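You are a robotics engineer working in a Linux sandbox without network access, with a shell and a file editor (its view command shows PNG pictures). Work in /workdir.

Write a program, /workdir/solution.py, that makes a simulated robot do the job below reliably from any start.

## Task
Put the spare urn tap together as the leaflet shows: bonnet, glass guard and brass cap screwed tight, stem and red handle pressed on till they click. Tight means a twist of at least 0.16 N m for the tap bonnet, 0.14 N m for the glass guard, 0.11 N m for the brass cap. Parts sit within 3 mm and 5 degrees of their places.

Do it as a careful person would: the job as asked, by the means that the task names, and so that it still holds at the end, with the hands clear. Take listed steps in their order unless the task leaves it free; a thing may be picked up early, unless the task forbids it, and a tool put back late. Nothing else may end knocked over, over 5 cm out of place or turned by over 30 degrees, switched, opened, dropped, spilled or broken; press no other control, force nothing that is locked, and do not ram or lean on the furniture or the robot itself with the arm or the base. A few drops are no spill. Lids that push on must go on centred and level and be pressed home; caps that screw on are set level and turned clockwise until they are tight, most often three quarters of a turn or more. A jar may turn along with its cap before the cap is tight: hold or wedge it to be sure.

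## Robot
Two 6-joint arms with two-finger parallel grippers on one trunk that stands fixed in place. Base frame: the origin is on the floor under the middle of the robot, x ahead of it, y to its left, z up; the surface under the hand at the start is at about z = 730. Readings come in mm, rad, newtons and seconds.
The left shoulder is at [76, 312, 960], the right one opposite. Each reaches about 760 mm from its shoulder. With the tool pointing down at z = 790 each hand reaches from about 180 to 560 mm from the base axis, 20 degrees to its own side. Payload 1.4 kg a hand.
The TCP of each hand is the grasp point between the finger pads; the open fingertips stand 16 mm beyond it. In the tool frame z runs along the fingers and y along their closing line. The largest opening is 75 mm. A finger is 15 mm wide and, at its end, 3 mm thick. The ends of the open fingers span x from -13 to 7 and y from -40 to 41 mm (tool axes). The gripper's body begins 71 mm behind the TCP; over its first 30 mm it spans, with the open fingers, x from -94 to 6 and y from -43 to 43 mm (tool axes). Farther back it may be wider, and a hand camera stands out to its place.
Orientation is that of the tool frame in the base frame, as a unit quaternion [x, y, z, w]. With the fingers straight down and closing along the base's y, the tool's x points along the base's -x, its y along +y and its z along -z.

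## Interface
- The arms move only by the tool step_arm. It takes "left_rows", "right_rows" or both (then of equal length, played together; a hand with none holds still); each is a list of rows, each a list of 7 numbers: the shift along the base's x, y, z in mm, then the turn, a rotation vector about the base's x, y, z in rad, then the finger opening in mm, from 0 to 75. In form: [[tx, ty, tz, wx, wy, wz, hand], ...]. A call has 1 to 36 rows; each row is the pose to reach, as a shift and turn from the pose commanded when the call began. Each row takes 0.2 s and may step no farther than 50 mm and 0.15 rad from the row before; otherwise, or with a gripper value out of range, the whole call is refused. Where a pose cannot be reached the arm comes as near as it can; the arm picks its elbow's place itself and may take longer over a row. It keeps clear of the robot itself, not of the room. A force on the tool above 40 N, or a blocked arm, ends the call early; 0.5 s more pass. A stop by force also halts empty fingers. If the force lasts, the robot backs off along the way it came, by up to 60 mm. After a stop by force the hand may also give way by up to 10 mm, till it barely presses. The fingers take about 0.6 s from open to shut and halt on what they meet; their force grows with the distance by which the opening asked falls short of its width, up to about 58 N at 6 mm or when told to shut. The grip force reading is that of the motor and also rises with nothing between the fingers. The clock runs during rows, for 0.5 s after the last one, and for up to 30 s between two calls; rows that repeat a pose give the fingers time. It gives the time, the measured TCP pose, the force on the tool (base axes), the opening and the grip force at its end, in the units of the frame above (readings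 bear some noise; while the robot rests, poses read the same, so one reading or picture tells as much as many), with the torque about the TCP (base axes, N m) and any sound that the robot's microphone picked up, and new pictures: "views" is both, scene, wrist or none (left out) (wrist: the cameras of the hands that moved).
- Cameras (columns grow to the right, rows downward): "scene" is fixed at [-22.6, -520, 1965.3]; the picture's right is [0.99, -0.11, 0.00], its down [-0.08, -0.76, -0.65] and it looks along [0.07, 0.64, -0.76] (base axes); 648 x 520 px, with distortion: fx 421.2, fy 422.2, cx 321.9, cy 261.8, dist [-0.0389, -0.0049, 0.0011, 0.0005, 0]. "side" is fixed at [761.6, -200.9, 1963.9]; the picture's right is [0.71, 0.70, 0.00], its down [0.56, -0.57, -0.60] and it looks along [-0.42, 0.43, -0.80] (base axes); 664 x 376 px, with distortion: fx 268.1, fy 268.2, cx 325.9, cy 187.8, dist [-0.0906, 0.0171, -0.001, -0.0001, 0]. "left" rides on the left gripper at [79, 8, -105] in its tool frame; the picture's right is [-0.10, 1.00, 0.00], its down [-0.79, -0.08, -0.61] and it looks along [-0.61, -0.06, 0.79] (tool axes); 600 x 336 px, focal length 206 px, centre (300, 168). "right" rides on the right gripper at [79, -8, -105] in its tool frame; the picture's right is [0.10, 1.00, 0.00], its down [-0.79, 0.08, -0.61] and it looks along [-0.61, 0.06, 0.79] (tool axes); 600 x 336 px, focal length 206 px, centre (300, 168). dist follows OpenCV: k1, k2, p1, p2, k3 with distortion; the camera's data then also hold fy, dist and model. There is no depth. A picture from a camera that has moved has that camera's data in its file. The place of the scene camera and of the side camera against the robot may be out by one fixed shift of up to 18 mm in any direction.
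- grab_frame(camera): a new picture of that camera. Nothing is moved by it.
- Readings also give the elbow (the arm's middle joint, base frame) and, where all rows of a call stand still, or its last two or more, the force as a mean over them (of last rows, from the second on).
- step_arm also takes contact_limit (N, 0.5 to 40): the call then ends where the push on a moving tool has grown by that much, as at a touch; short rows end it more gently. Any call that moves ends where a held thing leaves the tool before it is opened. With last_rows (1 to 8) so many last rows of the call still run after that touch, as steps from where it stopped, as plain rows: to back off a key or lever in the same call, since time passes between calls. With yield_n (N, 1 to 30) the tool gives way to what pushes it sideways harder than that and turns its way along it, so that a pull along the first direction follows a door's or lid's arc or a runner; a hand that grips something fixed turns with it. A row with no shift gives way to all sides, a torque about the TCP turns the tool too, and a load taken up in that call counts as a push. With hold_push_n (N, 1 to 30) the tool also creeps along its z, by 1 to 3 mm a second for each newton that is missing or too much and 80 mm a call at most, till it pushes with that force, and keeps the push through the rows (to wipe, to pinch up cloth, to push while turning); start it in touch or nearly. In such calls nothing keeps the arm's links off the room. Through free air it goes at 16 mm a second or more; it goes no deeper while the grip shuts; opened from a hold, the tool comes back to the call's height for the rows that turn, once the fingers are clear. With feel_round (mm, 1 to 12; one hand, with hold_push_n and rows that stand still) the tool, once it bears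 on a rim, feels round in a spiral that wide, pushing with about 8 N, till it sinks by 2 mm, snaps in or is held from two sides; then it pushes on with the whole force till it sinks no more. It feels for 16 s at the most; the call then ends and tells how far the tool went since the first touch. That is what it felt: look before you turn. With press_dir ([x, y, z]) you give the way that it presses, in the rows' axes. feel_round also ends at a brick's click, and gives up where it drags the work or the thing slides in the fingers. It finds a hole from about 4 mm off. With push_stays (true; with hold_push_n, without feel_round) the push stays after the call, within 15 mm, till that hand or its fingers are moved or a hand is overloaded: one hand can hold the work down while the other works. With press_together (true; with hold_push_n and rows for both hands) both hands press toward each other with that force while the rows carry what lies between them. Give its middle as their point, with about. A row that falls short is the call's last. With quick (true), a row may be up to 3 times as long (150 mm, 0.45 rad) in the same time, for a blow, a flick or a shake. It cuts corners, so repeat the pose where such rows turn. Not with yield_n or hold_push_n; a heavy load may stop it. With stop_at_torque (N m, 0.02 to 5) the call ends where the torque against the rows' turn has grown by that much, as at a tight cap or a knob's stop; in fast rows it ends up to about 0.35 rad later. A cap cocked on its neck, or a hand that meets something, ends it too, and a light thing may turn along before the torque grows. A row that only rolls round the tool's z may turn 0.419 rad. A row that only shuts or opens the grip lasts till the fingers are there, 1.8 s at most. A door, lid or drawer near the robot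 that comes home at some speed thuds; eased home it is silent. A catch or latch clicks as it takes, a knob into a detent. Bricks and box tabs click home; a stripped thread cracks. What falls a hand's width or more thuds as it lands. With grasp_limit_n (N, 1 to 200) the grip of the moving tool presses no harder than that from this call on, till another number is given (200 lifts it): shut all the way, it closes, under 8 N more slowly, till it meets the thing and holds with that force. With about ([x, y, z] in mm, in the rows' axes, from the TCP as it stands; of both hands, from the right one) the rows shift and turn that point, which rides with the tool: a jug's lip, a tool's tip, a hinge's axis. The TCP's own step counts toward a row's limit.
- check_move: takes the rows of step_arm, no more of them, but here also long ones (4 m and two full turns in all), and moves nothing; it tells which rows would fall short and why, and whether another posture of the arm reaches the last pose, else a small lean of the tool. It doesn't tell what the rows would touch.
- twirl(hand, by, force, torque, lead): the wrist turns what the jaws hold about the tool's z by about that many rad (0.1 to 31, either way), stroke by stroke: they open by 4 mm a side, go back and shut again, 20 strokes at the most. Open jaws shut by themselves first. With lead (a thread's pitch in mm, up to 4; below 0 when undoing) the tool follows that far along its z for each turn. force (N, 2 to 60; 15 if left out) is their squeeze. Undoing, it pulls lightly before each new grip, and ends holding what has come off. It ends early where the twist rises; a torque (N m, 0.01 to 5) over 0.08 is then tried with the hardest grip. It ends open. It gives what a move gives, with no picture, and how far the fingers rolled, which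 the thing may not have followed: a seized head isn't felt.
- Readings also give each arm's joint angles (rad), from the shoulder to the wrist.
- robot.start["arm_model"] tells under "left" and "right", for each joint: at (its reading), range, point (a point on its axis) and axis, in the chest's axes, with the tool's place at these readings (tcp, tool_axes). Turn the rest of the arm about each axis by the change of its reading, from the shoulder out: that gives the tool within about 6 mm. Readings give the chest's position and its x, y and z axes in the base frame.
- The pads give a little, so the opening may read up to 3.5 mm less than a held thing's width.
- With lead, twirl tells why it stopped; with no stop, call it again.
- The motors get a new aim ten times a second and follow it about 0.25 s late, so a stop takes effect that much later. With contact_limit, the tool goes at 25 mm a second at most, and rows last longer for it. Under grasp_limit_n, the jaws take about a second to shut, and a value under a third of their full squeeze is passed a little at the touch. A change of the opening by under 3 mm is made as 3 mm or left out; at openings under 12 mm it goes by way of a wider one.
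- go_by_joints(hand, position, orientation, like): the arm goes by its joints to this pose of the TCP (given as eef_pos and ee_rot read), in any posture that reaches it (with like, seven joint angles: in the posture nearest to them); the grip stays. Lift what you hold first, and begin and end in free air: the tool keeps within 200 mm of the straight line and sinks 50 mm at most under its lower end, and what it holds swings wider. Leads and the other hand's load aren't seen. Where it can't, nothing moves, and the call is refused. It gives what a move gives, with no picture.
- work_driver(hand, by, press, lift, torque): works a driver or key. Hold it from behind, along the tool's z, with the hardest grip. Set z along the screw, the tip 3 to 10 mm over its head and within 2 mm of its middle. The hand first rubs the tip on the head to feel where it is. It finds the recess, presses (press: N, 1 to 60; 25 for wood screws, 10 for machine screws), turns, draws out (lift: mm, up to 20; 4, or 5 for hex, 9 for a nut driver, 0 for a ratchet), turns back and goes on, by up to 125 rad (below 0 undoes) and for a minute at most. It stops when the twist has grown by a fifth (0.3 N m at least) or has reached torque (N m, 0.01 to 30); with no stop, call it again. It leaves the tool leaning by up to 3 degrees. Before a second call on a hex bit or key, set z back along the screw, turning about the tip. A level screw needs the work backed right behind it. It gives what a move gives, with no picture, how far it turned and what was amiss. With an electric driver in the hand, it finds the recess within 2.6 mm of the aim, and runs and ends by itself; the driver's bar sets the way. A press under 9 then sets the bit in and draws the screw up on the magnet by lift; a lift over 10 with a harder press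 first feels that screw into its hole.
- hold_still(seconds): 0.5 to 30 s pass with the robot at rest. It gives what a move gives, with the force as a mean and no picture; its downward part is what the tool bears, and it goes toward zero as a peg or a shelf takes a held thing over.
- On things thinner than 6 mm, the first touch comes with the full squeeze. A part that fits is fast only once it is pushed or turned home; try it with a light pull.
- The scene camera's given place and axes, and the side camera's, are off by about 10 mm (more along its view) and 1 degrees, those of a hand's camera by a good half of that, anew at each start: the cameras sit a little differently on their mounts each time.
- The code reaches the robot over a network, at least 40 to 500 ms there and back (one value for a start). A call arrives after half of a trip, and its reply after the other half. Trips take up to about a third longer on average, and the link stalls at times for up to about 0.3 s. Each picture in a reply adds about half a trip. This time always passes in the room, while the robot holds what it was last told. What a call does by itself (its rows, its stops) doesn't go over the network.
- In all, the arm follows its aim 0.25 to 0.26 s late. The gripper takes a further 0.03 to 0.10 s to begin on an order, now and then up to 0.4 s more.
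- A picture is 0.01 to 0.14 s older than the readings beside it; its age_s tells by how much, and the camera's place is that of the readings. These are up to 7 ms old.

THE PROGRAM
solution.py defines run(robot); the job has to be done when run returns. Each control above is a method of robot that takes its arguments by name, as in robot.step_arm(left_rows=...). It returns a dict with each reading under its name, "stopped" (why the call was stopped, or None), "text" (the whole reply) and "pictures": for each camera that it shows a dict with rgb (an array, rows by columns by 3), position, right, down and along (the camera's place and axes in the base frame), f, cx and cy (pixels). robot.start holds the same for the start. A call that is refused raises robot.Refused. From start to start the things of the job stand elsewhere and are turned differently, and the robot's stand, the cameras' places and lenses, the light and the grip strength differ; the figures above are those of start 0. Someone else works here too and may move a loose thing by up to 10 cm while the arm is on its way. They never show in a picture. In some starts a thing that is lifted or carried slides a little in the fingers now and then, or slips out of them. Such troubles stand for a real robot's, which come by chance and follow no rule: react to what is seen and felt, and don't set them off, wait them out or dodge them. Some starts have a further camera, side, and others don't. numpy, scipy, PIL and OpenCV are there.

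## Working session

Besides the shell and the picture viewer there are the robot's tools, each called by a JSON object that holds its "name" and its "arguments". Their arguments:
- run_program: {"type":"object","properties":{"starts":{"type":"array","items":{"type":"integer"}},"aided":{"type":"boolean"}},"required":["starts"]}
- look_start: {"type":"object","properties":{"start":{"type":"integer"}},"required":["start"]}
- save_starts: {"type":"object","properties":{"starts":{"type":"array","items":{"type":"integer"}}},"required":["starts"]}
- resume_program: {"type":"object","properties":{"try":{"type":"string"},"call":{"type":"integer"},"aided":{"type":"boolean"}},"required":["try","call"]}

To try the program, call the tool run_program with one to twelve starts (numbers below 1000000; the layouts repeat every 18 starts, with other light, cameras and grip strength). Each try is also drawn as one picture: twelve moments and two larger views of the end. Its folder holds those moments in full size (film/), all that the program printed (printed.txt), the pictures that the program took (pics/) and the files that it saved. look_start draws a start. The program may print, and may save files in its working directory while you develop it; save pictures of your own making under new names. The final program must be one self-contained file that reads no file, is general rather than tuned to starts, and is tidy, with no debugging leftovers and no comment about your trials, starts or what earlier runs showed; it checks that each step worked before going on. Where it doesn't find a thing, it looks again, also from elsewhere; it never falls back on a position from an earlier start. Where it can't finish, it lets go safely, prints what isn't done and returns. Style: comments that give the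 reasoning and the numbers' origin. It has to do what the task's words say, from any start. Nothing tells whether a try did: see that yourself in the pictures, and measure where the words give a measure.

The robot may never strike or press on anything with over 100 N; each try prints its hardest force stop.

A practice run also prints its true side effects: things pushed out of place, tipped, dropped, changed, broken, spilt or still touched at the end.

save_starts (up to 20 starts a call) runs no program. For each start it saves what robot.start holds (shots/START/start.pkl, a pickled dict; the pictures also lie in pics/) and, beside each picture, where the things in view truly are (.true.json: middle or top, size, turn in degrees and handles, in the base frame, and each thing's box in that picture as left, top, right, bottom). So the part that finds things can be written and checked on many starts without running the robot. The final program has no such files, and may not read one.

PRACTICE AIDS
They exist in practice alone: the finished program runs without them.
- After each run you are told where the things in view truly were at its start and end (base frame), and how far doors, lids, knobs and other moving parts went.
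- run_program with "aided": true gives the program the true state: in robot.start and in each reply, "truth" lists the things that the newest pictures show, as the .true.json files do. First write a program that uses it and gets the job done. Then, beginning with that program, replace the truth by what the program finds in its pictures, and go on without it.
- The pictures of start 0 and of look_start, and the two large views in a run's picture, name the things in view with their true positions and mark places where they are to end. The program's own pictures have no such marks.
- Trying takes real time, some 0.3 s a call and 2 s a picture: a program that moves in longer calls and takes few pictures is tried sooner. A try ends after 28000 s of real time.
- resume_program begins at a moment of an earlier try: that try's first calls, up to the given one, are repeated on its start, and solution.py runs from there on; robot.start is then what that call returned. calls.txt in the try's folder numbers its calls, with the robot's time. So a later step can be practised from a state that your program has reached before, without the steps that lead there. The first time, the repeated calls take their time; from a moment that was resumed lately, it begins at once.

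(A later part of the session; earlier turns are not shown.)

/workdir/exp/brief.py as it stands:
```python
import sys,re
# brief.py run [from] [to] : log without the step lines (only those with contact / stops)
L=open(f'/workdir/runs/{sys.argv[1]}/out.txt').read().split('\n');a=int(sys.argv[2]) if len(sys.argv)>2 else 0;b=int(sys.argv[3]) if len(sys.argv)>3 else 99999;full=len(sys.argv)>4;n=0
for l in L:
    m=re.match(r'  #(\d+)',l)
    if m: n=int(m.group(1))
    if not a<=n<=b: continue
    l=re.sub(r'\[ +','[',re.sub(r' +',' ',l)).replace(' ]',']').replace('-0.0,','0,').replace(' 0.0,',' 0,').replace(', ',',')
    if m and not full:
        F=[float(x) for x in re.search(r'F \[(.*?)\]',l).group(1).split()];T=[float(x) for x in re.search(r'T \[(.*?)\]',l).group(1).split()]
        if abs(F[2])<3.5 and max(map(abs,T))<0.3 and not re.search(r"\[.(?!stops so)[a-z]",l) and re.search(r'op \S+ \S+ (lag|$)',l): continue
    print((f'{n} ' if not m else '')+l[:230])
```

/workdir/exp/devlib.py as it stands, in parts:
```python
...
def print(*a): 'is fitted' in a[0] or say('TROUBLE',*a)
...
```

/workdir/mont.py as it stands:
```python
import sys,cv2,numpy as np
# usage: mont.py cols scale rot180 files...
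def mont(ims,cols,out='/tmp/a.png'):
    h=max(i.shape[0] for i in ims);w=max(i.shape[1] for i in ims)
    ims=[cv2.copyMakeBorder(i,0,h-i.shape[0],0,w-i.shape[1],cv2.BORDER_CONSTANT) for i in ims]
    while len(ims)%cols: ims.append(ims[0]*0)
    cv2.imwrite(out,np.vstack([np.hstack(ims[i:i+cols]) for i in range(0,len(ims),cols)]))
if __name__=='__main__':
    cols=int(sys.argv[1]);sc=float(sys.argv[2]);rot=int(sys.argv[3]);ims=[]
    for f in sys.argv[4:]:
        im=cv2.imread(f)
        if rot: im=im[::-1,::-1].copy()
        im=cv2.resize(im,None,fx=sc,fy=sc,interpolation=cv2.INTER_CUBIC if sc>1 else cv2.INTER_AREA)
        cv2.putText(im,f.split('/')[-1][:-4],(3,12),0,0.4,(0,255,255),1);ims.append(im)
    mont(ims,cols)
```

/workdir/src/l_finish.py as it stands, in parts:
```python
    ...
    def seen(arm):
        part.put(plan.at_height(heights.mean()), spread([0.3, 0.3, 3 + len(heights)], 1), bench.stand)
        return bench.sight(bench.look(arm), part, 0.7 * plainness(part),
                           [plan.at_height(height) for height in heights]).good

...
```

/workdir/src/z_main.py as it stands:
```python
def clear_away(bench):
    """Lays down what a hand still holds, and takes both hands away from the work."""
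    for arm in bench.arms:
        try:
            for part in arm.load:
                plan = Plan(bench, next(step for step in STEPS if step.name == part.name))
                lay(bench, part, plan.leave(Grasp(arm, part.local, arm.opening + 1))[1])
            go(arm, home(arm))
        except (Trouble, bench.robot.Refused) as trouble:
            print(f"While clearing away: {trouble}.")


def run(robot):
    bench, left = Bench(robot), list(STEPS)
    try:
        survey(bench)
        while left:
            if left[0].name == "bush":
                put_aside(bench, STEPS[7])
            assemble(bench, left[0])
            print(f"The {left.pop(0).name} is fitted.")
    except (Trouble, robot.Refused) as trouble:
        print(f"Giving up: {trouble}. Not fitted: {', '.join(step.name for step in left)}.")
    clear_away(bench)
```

View /tmp/a.png

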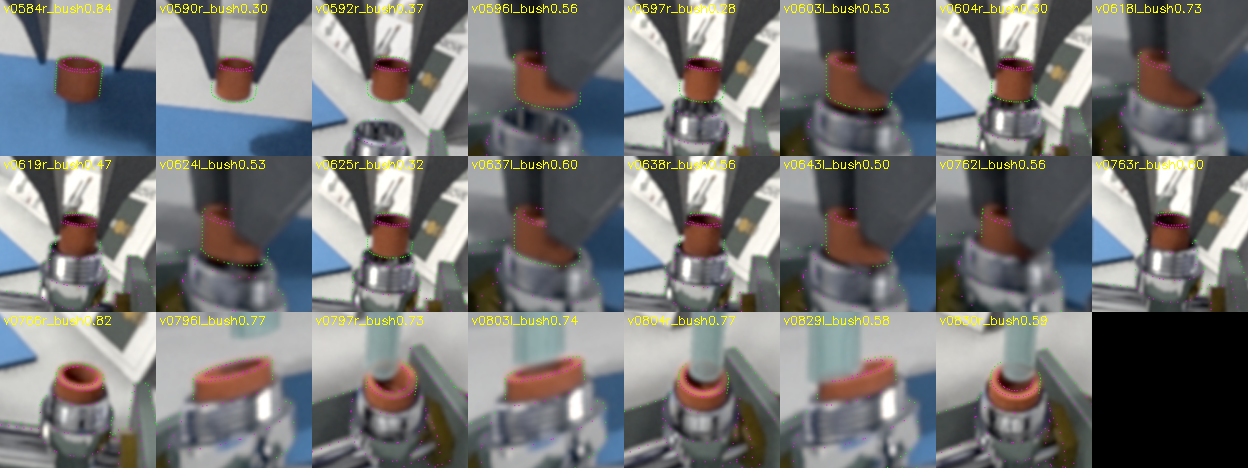

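```bash
cd /workdir; python3 exp/brief.py 022_start15 604 634 full | grep -v sight | sed 's/ t[0-9]* step r//; s/,0,0,0,0.0\])//; s/T \[.*op/op/' | cut -c1-130; echo; python3 exp/brief.py 022_start15 805 830 full | grep -v sight | sed 's/ t[0-9]* step r//; s/,0,0,0,0.0\])//; s/T \[.*op/op/' | cut -c1-130
```

```text
 #605 (1,[0.3,-0.9,-2.6 p [547.5 -87.9 858.6] F [-1.7 0.1 0.9] op 15.2 9.5 lag [-1.1 -0.6 -2.8 -0.6 0.7 0.2]
 #606 (1,[0.6,0.1,-1.7 p [547.5 -87.4 855.3] F [2.7 1.3 -0.3] op 15.2 8.9 lag [-1.7 -0.2 -4.4 -0.5 0.6 0.2]
 #607 (1,[0.5,-0.4,1.7 p [547.6 -87.7 856.1] F [3.2 1. -1.8] op 15.2 9.1 lag [-2.2 -0.1 -5.3 -0.4 0.5 0.3]
 #608 (1,[0.2,0,-1.0 p [547.6 -87.7 856.1] F [2.7 0. -1.] op 15.2 8.9 lag [-2.4 -0. -4.3 -0.3 0.5 0.3]
 #609 (1,[0.4,-0.1,-2.1 p [548.7 -88.3 856.2] F [-4.2 -1.4 -0.7] op 15.2 9.4 lag [-1.7 -0.6 -2.1 -0.4 0.2 0.2]
 #610 (1,[-0.7,0.5,-2.2 p [548.2 -86.9 855.] F [1.6 0.5 2.9] op 15.2 9.6 lag [-1.5 0.3 -1.1 -0.4 -0. 0.4]
 #611 (1,[-0.2,-0.8,-1.0 p [548.5 -87.2 854.5] F [-6.3 -2.7 2.1] op 15.2 9.5 lag [-1. 0.9 -0.6 -0.5 0.1 0.6]
 #612 (1,[0.0,0,-1.5 p [548.3 -86.6 854.4] F [-4. -2.4 2.8] op 15.2 9.1 lag [-1.2 1.5 0.8 -0.6 0.1 0.5]
 #613 (1,[0.2,-0.6,-2.9 p [548.3 -87. 853.6] F [-3.6 -1.8 6.6] op 15.2 9.4 lag [-1.4 1.6 2.9 -0.4 0.3 0.5]
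613 EV #613 descend False h95.9 gate98.2 until93.7 F6.6
 #614 (1,[0.0,0,1.5 p [548.3 -87. 853.9] F [-2.1 -2.1 5.] op 15.2 9.6 lag [-1.4 1.6 1.7 -0.2 0.2 0.6]
 #615 (1,[0.0,0,1.5 p [548.5 -87. 854.2] F [-3.6 -2.4 4.4] op 15.2 9.1 lag [-1.2 1.6 0.5 -0.2 0.2 0.6]
 #616 (1,[0.0,0,1.5 p [548.6 -87.2 854.7] F [2.5 -0.1 2.6] op 15.2 9.7 lag [-1.1 1.4 -0.5 -0.3 0.1 0.5]
 #617 (1,[0.0,0,1.5 p [548.2 -86.8 855.1] F [3.1 1.5 1.] op 15.2 9.4 lag [-1.5 1.8 -1.6 -0.3 0.1 0.5]
 #620 (1,[-0.3,0,1.9 p [548. -86.5 855.5] F [3.9 0. -1.3] op 15.2 9.5 lag [-1.4 2.2 -3.1 -0.1 -0. 0.6]
 #621 (1,[-0.3,-0.3,3.5 p [548. -87.5 859.3] F [-4. -1.7 -0.2] op 15.2 10.1 lag [-1.1 1.5 -2.8 -0.3 0.1 0.4]
 #622 (1,[-0.2,0.7,-0.6 p [548.3 -87.5 859.6] F [-0.2 0.4 -0.3] op 15.2 9.2 lag [-0.7 0.8 -1.9 -0.4 0.3 0.4]
 #623 (1,[-0.5,0.7,-0.9 p [547.3 -86.9 858.8] F [1.6 -0.8 0.2] op 15.2 9.8 lag [-1.2 0.7 -1.8 -0.5 0.5 0.3]
 #626 (1,[0.2,0.4,-2.3 p [546.7 -87.7 855.2] F [3. 0.8 0.] op 15.2 9.5 lag [-2. -0.5 -3.1 -0.6 0.5 0.2]
 #627 (1,[0.8,1.1,1.3 p [547.2 -86.6 856.] F [-2. -1. -0.5] op 15.2 9.5 lag [-2.2 -0.5 -3.6 -0.8 0.4 0.1]
 #628 (1,[0.1,0,-1.2 p [547.2 -86.5 856.] F [-1.6 -1.4 0.] op 15.2 9.2 lag [-2.3 -0.4 -2.4 -0.9 0.4 0.1]
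 #629 (1,[0.2,-0.1,-2.5 p [547.6 -85.9 854.6] F [0.3 -0.2 2.] op 15.2 9.7 lag [-2.2 0.2 -1.3 -0.9 0.2 0.3]
 #630 (1,[-0.2,-0.7,-1.0 p [548.2 -88. 853.8] F [-1.9 0.2 2.7] op 15.2 9.9 lag [-1.4 -1.2 -1.1 -0.9 0. 0.2]
 #631 (1,[-0.7,1.4,-0.2 p [547.3 -86.1 853.7] F [-4.2 -1.7 2.8] op 15.2 9.9 lag [-1.6 -0.6 -0.9 -0.8 -0.1 0.2]
 #632 (1,[0.0,0,-2.6 p [547.3 -85.8 853.] F [-6.4 -3.4 6.1] op 15.2 9.3 lag [-1.6 -0.3 1. -0.9 0.2 0.1]
632 EV #632 descend False h95.7 gate98.2 until93.7 F6.1
 #633 (1,[0.0,0,1.5 p [547.2 -85.7 853.4] F [-6.6 -3.7 3.9] op 15.2 9.0 lag [-1.7 -0.2 -0.1 -0.8 0.2 0.2]
 #634 (1,[0.0,0,1.5 p [547.4 -85.9 853.9] F [-0.5 -1.8 4.3] op 15.2 9.3 lag [-1.5 -0.4 -1.1 -0.9 0.2 -0.]

 #805 (1,[-1.0,0.3,-1.8 p [551.2 -81.7 908.4] F [-2.7 -1.3 -2.] op 11.8 17.3 lag [-1.4 -0.3 -2.1 -0.3 0.5 0.6]
 #806 (1,[0.6,-0.2,-1.8 p [550.9 -81.8 906.9] F [-2.4 -1.8 1.] op 11.8 17.0 lag [-2.3 -0.2 -1.9 -0.3 0.3 0.7]
 #807 (1,[0.9,-0.1,-0.4 p [553. -81.5 906.9] F [-6. -1.9 -1.2] op 11.8 16.5 lag [-1.2 0.2 -1.5 -0.4 0.3 0.5]
 #808 (1,[-1.1,-0.4,0 p [552.1 -82.3 905.6] F [1.8 1.2 0.8] op 11.8 16.4 lag [-0.9 -0.2 -2.8 -0.4 0.5 0.3]
 #809 (1,[-0.2,0.4,0.6 p [550.6 -82.2 904.3] F [5.7 1.5 0.4] op 11.8 16.6 lag [-2.2 -0.5 -4.7 -0.4 0.7 0.3]
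 #810 (1,[1.2,0.4,1.3 p [552.2 -81.4 906.5] F [0.3 0. -1.9] op 11.8 17.3 lag [-1.7 -0.1 -3.8 -0.3 0.6 0.2]
 #811 (1,[-0.5,-0.4,0.2 p [552.3 -81.3 907.3] F [-2.8 0. -2.4] op 11.8 16.7 lag [-1.2 0.4 -3.2 -0.2 0.5 0.1]
 #812 (1,[-0.6,-0.5,-0.2 p [552.9 -82.4 907.5] F [2.6 1.2 1.1] op 11.8 16.6 lag [-0. -0.1 -2.8 -0. 0.4 -0.1]
 #813 (1,[-1.2,0.6,-0.3 p [551.1 -81.7 908.4] F [3.8 2.1 0.5] op 11.8 16.8 lag [-0.6 0. -1.6 -0.2 0.5 0.]
 #814 (1,[0.6,-0.1,-0.8 p [551. -82. 907.7] F [-0.8 0.2 -0.2] op 11.8 16.4 lag [-1.4 -0.2 -1.4 -0.3 0.7 0.1]
 #815 (1,[0.7,0.3,-0.5 p [550.5 -81.5 904.6] F [-0.7 -0.3 0.3] op 11.8 16.7 lag [-2.6 0. -4. -0.4 0.9 0.3]
 #816 (1,[1.2,-0.2,-1.4 p [551.2 -82.4 904.8] F [-2.7 -1.8 -0.6] op 11.8 17.0 lag [-3.1 -0.7 -2.4 -0.6 1. 0.4]
 #817 (1,[0.5,0.7,-1.5 p [552.9 -81.2 903.6] F [3.3 2.2 1.6] op 11.8 17.3 lag [-1.8 -0.2 -2.1 -0.3 0.6 0.4]
 #818 (1,[-1.3,-0.5,-0.1 p [553.5 -80.8 905.1] F [0.4 -0.7 0.2] op 11.8 16.5 lag [0.1 0.8 -0.5 -0.2 0.4 0.4]
 #819 (1,[0.0,0,-2.6 p [554. -80.1 903.2] F [2.1 0.7 2.1] op 11.8 16.8 lag [0.6 1.5 0.2 -0.2 -0. 0.4]
 #820 (1,[-0.6,-0.7,-3.1 p [555.1 -79.5 901.7] F [0. -0.9 5.9] op 11.8 16.7 lag [2.3 2.7 1.8 0.1 -0.8 0.6]
 #821 (1,[-1.8,-1.3,-4.1 p [555.5 -80.6 900.7] F [-5.5 -2.3 4.9] op 11.8 16.3 lag [4.5 2.9 4.9 0.2 -1.2 0.5]
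 #822 (2,[-2.1,-0.2,-5.8 p [555.4 -80.4 899.3] F [0.4 0.8 10.9] op 11.8 16.7 lag [6.5 3.3 9.3 0.5 -1.9 0.4]
822 EV #822 descend False h136.3 gate142.6 until132.0 F10.9
 #823 (1,[0.0,0,1.5 p [555.3 -80.3 899.6] F [0.7 0.3 9.6] op 11.8 16.9 lag [6.4 3.4 8.1 0.5 -1.9 0.4]
 #824 (1,[0.0,0,1.5 p [555.5 -80.9 900.3] F [-1.4 -0.4 7.5] op 11.8 17.0 lag [6.6 2.8 7.3 0.5 -2. 0.4]
 #825 (1,[0.0,0,1.5 p [555.5 -80.6 901.3] F [-3.4 -1.1 4.9] op 11.8 16.2 lag [6.6 3.1 6.8 0.5 -2. 0.4]
 #826 (1,[0.0,0,1.5 p [555.2 -80.6 902.1] F [-4.4 -2.4 2.9] op 11.8 16.8 lag [6.3 3.1 6.1 0.5 -1.8 0.4]
 #827 (1,[0.0,0,1.5 p [555.5 -81. 902.5] F [-2. -1.1 2.3] op 11.8 16.6 lag [6.6 2.7 5. 0.5 -1.8 0.4]
 #828 (1,[0.0,0,1.5 p [555.4 -80.7 903.] F [-3.3 -1.2 1.8] op 11.8 17.0 lag [6.5 3. 4. 0.5 -1.8 0.4]
828 EV #830 entered h140.5 true(-5,3,z142 yaw61 tilt1)
```

```bash
cd /workdir; cat > exp/t_gauge.py <<'E'
import re,glob,sys,collections
G=collections.defaultdict(list)
for f in sorted(sum((glob.glob(f'/workdir/runs/{p}*/out.txt') for p in sys.argv[1:]),[])):
    last=None
    for l in open(f):
        m=re.match(r'\s+sight (\w) (\w+) sup(\S+) seen(\S+)',l)
        if m: last=m
        if re.match(r'EV #\d+ gauge',l): G[last[2]].append(f'{last[3][1:]}/{l.split()[3]}')
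for k,v in G.items(): print(k,*v)
E
python3 exp/t_gauge.py 017 021 022; python3 exp/brief.py 022_start14 1 2000 | grep -a "EV" | sed -n '/== cap/,$p' | cut -c1-110; grep -a "TRUTH moved.*\(stand\|handle\)" runs/022_start14/out.txt
```

```text
bush .87/-0.3 .79/-0.8 .77/2.2 .89/-0.6 .77/-0.4 .83/-0.5 .83/0.2 .86/-0.2 .82/-0.9 .83/-0.9
tube .86/0.3 .76/0.1 .87/-0.0 .65/-1.2 .70/-1.1 .77/1.1 .78/0.3 .80/-0.6 .13/3.3 .11/3.4 .12/2.3 .69/2.0
guard .62/6.6 .66/-0.0 .57/5.9 .55/1.0 .74/6.0 .71/1.6 .63/5.5 .56/-0.3 .63/5.7 .59/1.0 .53/5.7 .61/0.3 .56/5.0 .61/0.3 .62/6.5 .64/1.1 .44/6.5 .65/-0.0 .54/6.0 .54/-0.8
cap .78/6.1 .84/0.8 .88/6.9 .80/0.5 .79/6.7 .77/1.2 .61/5.7 .64/-0.4 .90/5.5 .56/0.0 .73/6.4 .80/0.1 .87/5.5 .68/-0.4 .51/5.9 .40/-0.5 .78/5.3 .57/-0.9 .75/5.6 .64/-0.4
seat .76/-0.7 .37/-4.3 .27/-2.6 .93/0.3 .97/-1.1 .62/-0.5 .81/0.5 .92/-1.2
stem .71/0.9 .96/0.4 .87/0.8 .94/0.9 .37/0.0 .86/0.7 .92/0.6
spring .64/-0.2 .68/-0.1 .86/-0.4 .39/1.3 .50/0.1 .40/0.2 .33/-0.8
bonnet .86/5.3 .82/-0.8 .92/5.5 .86/-0.4 .73/5.2 .80/-0.7 .85/5.3 .58/-0.9 .81/5.2 .77/-0.6 .82/5.6 .71/-0.7 .77/5.1 .71/-0.5
handle .90/0.9 .90/1.0 .86/1.5 .92/0.8 .87/1.2 .74/0.4 .64/1.4
827 EV ===== cap
831 EV #832 located [413. -136. 743.] [-2.3 4. -0.5] tilt22:22 z13
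831 EV #832 take l a38 [0. 0. 13.] w31 cost1.8
855 EV #855 observer 224 l a38 [1. -0. 13.] w32
870 EV #870 descend False h188.1 gate186.1 until174.0 F7.4
881 EV #881 descend False h185.9 gate186.1 until174.0 F9.2
898 EV #898 descend False h185.6 gate186.2 until174.0 F10.4
915 EV #915 descend False h185.2 gate186.2 until174.0 F7.1
927 EV #927 descend False h185.9 gate186.2 until174.0 F6.8
949 EV #949 descend False h184.5 gate186.3 until174.0 F6.9
975 EV #975 descend False h185.5 gate186.2 until174.0 F6.8
998 EV #998 descend False h183.3 gate186.2 until174.0 F9.4
1019 EV #1019 laid
1025 EV #1026 located [300. 304. 747.] [-3.9 4.7 -0.1] tilt91:90 z16
1025 EV #1026 take l a52 [1. 0. 10.] w31 cost1.8
1049 EV #1049 observer 224 l a53 [0. -0. 9.] w32
1070 EV #1070 descend False h184.2 gate186.3 until174.0 F7.4
1087 EV #1087 descend False h182.4 gate186.5 until174.0 F8.2
1109 EV #1109 descend False h185.5 gate186.6 until174.0 F6.3
1131 EV #1131 descend False h183.2 gate186.7 until174.0 F8.4
1155 EV #1155 descend False h181.3 gate186.7 until174.0 F13.2
1162 EV #1164 entered h184.4 true(0,-1,z186 yaw-80 tilt0)
1166 EV #1167 gauge 5.9 true(0,-1,z186 yaw-80 tilt0)
1166 EV #1167 turning r a52 [1. 0. 10.] w31 12
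1288 EV #1288 screwed
1288 EV #1289 gauge -0.5 true(-0,-0,z176 yaw-32 tilt0)
    TRUTH moved red tap handle [514.0, 29.0, 877.0] [516.0, 34.0, 877.0] tilt 3
    TRUTH moved red tap handle [517.0, 40.0, 877.0] [515.0, 35.0, 877.0] tilt 0
```

```bash
cd /workdir; python3 exp/brief.py 022_start14 850 872 full | sed 's/ t[0-9]* step//; s/,0,0,0,0.0\])//; s/T \[.*op/op/' | cut -c1-125; grep -an "TRUTH moved.*\(stand\|handle\)" -B3 runs/022_start14/out.txt | cut -c1-200 | sed 's/  */ /g'; python3 mont.py 6 0.7 0 $(ls runs/022_start14/v{08[5-7],116,128}*.jpg | head -18)
```

```text
 #851 l (13,[138.2,119.4,161.4,-0.1,0.4,0.5,0.0]) p [540.9 -7.4 945.4] F [-4.2 2.7 -1.1] op 30.8 21.8 lag [-0.5 3. -0.7 0.4 -
851  sight l cap sup0.72 seen0.72 moved [0. 0. -0.1 0.1 0.2 0.] err [-2.6 5.3 -1.3] tilt1:1 z207
 #853 l (1,[-0.8,0.6,-10.0 p [538.8 -6.1 932.4] F [5.3 -2.1 1.1] op 30.8 21.1 lag [-1.8 3.7 -3.7 1. 0.7 0.8]
 #854 r (1,[0.0,0,0 {'grasp_limit_n': 200} p [271. -371.5 925.5] F [2.6 1.3 0.6] op 0.0 45.2 lag [0.2 0.5 -2.1 -0. -0.3 -0.6]
 #855 r (14,[333.7,248.2,46.1,0.3,-0.8,0.7,0.0]) p [602.2 -125.1 973.2] F [-5.9 -1.2 -1.1] op 0.0 46.2 lag [-2.4 -1.3 -0.4 -0
855 EV #855 observer 224 l a38 [1. -0. 13.] w32
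855  sight r guard sup0.11 seen0.70 BAD moved [0. 0. 0. 0. 0. 0.] err [2. 1.9 -4.] tilt0:0 z134
855  sight r cap sup0.66 seen0.69 moved [0.7 -0.6 -0.8 -1. -1.5 0.] err [-2.2 4.3 -1.3] tilt1:1 z193
855  sight l guard sup0.45 seen0.61 moved [-0.3 0.1 -0.2 -0.1 0.1 -0.] err [1.7 2. -4.2] tilt0:0 z134
855  sight l cap sup0.67 seen0.73 moved [0.1 -0.1 0.3 0.1 0.2 0.] err [-2. 4.2 -1.] tilt1:1 z193
 #858 l (1,[0.5,-1.6,-1.4 p [539.8 -8.4 932.8] F [-5.2 2.8 -2.2] op 30.8 21.3 lag [-1.3 3. -1.9 0.5 0.5 0.9]
 #859 l (1,[-0.1,-0.8,-3.3 p [540.1 -10.1 930.4] F [-3.2 2.7 -1.] op 30.8 21.9 lag [-0.9 2.1 -1. 0.2 0.1 1.]
 #860 l (1,[-0.4,0.9,-0.9 p [540.2 -9.7 929.7] F [-4.8 2.6 -1.4] op 30.8 21.7 lag [-0.4 1.6 -0.8 0.3 0.1 1.2]
 #861 l (1,[-0.5,0.5,-0.2 p [540.1 -9.7 929.9] F [4.5 -2.1 3.4] op 30.8 21.9 lag [0.1 1. -0.4 0.2 0. 1.2]
861  sight r guard sup0.09 seen0.65 BAD moved [0. 0. 0. 0. 0. 0.] err [1.7 2. -4.2] tilt0:0 z134
861  sight r cap sup0.59 seen0.60 moved [0.3 -0.1 0.3 -0.1 -0.1 0.] err [-2.3 4.2 -1.2] tilt0:2 z191
861  sight l guard sup0.49 seen0.63 moved [-0.2 0.1 -0. -0. 0.1 -0.] err [1.5 2. -4.2] tilt0:0 z134
861  sight l cap sup0.68 seen0.74 moved [-0. 0. -0.1 0. 0. 0.] err [-2.1 4.5 -1.4] tilt0:2 z191
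 #864 l (1,[-1.2,0.5,-2.5 p [540.2 -9.6 929.2] F [-6.6 4.1 0.] op 30.8 21.8 lag [1.4 0.7 1.4 0.3 -0.1 1.1]
 #865 l (1,[-1.3,0.4,-1.8 p [539.8 -10.1 929.3] F [4. -3.4 5.] op 30.8 21.5 lag [2.3 -0.2 3.3 0.2 -0.5 1.]
 #866 l (1,[-0.9,0.8,0 p [540.1 -9.8 929.2] F [-2.3 0.9 2.1] op 30.8 22.0 lag [3.4 -0.7 3.2 0.2 -0.8 1.]
 #867 l (1,[-1.1,0.5,0.1 p [540.8 -8.9 929.4] F [-1.4 0.5 2.9] op 30.8 21.7 lag [5.3 -0.4 3.3 -0.1 -1.3 1.1]
 #868 l (1,[-1.8,-0.4,0 p [539.2 -9.1 929.4] F [2.7 -1.6 2.2] op 30.8 22.0 lag [5.4 -0.2 3.4 -0.1 -1.2 1.]
 #869 l (1,[-0.1,-0.1,-1.7 p [538.7 -9.7 929.1] F [4.7 -2.4 6.] op 30.8 22.2 lag [5. -0.8 4.7 -0.1 -1.2 0.9]
 #870 l (1,[0.1,0.1,-1.6 p [539.5 -9.3 928.4] F [3. -2.2 7.4] op 30.8 21.4 lag [5.7 -0.5 5.6 -0.2 -1.2 0.9]
870 EV #870 descend False h188.1 gate186.1 until174.0 F7.4
 #871 l (1,[0.0,0,1.5 p [538.9 -10.1 928.4] F [-1.3 0.8 3.3] op 30.8 21.5 lag [5.1 -1.3 4.1 -0.2 -1.2 0.8]
 #872 l (1,[0.0,0,1.5 p [538.7 -9.2 928.9] F [-5. 4. 0.] op 30.8 21.8 lag [4.9 -0.4 3.1 -0.1 -1. 0.8]
872  sight r guard sup0.08 seen0.64 BAD moved [0. 0. 0. 0. 0. 0.] err [1.5 2. -4.2] tilt0:0 z134
872  sight r cap sup0.65 seen0.55 moved [0.1 0.1 0.3 0.2 0.3 0.] err [-1.8 4.2 -1.1] tilt1:4 z190
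872  sight l guard sup0.44 seen0.61 moved [-0.1 0.1 0. 0. 0. -0.] err [1.4 2.1 -4.2] tilt0:0 z134
872  sight l cap sup0.63 seen0.75 moved [0. 0. 0. 0.1 0.1 -0.] err [-1.7 4. -1.] tilt1:4 z190
872  sight r guard sup0.09 seen0.60 BAD moved [0. 0. 0. 0. 0. 0.] err [1.4 2.1 -4.2] tilt0:0 z134
872  sight r cap sup0.58 seen0.62 moved [-0.1 0. -0. 0. 0. 0.1] err [-1.9 4.1 -1.] tilt1:4 z190
872  sight l guard sup0.49 seen0.60 moved [-0.1 0.1 0. 0. 0. -0.] err [1.3 2.2 -4.2] tilt0:0 z134
872  sight l cap sup0.63 seen0.75 moved [0. -0. 0. 0.1 0.1 0.] err [-1.8 4.1 -0.9] tilt1:4 z190
949- #819 t1106 step r (1, [0.0, 0.0, 0.0, 0.0, 0.0, 0.0, 0.0]) {'grasp_limit_n': 35} p [543.5 -28. 883.8] F [-1.5 0.6 -0.4] T [-0.02 0.01 0.02] op 24.0 34.5 lag [-2.8 -1. -6.8 -0.3 1.1 0.2]
950- #820 t1107 step r (1, [-3.8, -6.5, -10.7, -0.0, 0.0, -0.0, 0.0]) p [543.6 -28.9 883. ] F [6.1 1.3 5.1] T [-0.23 0.08 0.05] op 24.0 34.1 lag [ 1.1 4.6 3. 2.1 -0.2 0.8]
951- #821 t1112 step r (22, [-1.5, 13.1, -7.3, -0.1, -0.0, -1.9, 0.0]) {'stop_at_torque': 0.25} p [544.8 -20.3 874.9] F [1.2 2.1 3. ] T [0.03 0.28 0.04] op 24.0 34.2 stopped in row 22 (right hand): t
952: TRUTH moved red tap handle [514.0, 29.0, 877.0] [516.0, 34.0, 877.0] tilt 3
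--
956- #825 t1116 step r (1, [5.1, 0.8, 6.5, 0.0, -0.0, 0.0, 0.0]) p [543.5 -18.9 876.5] F [ 2.9 2.6 -0.2] T [ 0.66 -0.21 0.61] op 23.9 33.9 lag [-5.4 0.8 -5.7 -0. 2. 0.5]
957- #826 t1117 step r (1, [0.0, 0.0, 0.0, 0.0, 0.0, 0.0, 32.9]) {'grasp_limit_n': 200} p [541.3 -21.8 876.8] F [-3.8 -3.3 -1.1] T [ 0.44 -0.15 0.64] op 32.7 0.1 lag [-7.6 -2.1 -5.4 -1.1 2.5 0.5
958- #827 t1119 step r (5, [-22.0, 3.2, 37.2, -0.0, 0.0, 0.0, 32.9]) p [527. -16.9 916.8] F [5.3 5.3 0.7] T [ 0. 0.02 -0.03] op 32.9 0.0 lag [ 0.1 -0.3 -2.6 0. -0.3 -0.2]
959: TRUTH moved red tap handle [517.0, 40.0, 877.0] [515.0, 35.0, 877.0] tilt 0
```

View /tmp/a.png

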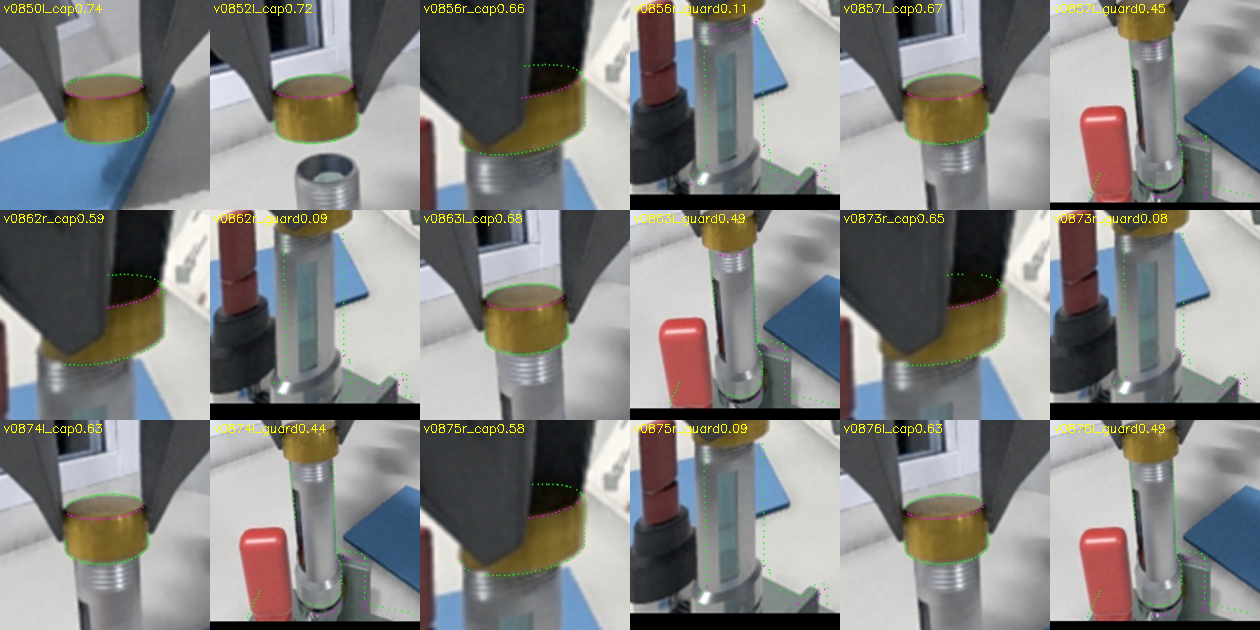

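```bash
cd /workdir; ls; wc -l src/*.py; cat build.sh
```

```text
__pycache__
build.sh
cal
dev.py
exp
mont.py
pics
runs
shots
solution.py
src
start0
sub.py
tools.py
   179 src/a_geom.py
    95 src/b_shapes.py
   331 src/c_vision.py
    98 src/d_kinematics.py
   115 src/e_world.py
   250 src/f_arm.py
   251 src/g_bench.py
   252 src/h_plan.py
   182 src/i_find.py
    88 src/j_handle.py
   107 src/k_fit.py
   100 src/l_finish.py
    68 src/m_job.py
    24 src/z_main.py
  2140 total
#!/bin/bash
# ./build.sh exp/eN.py  -> experiment;   ./build.sh -> final
cd /workdir
if [ -n "$1" ]; then for f in src/*.py exp/devlib.py "$@"; do [ $f = src/z_main.py ] && sed "s/^def run(robot)/def real_run(robot)/" $f || cat $f; echo; echo; done > solution.py
else for f in src/*.py; do cat $f; echo; echo; done | sed -e :a -e '/^\n*$/{$d;N;ba' -e '}' > solution.py; fi
python3 -m py_compile solution.py
```

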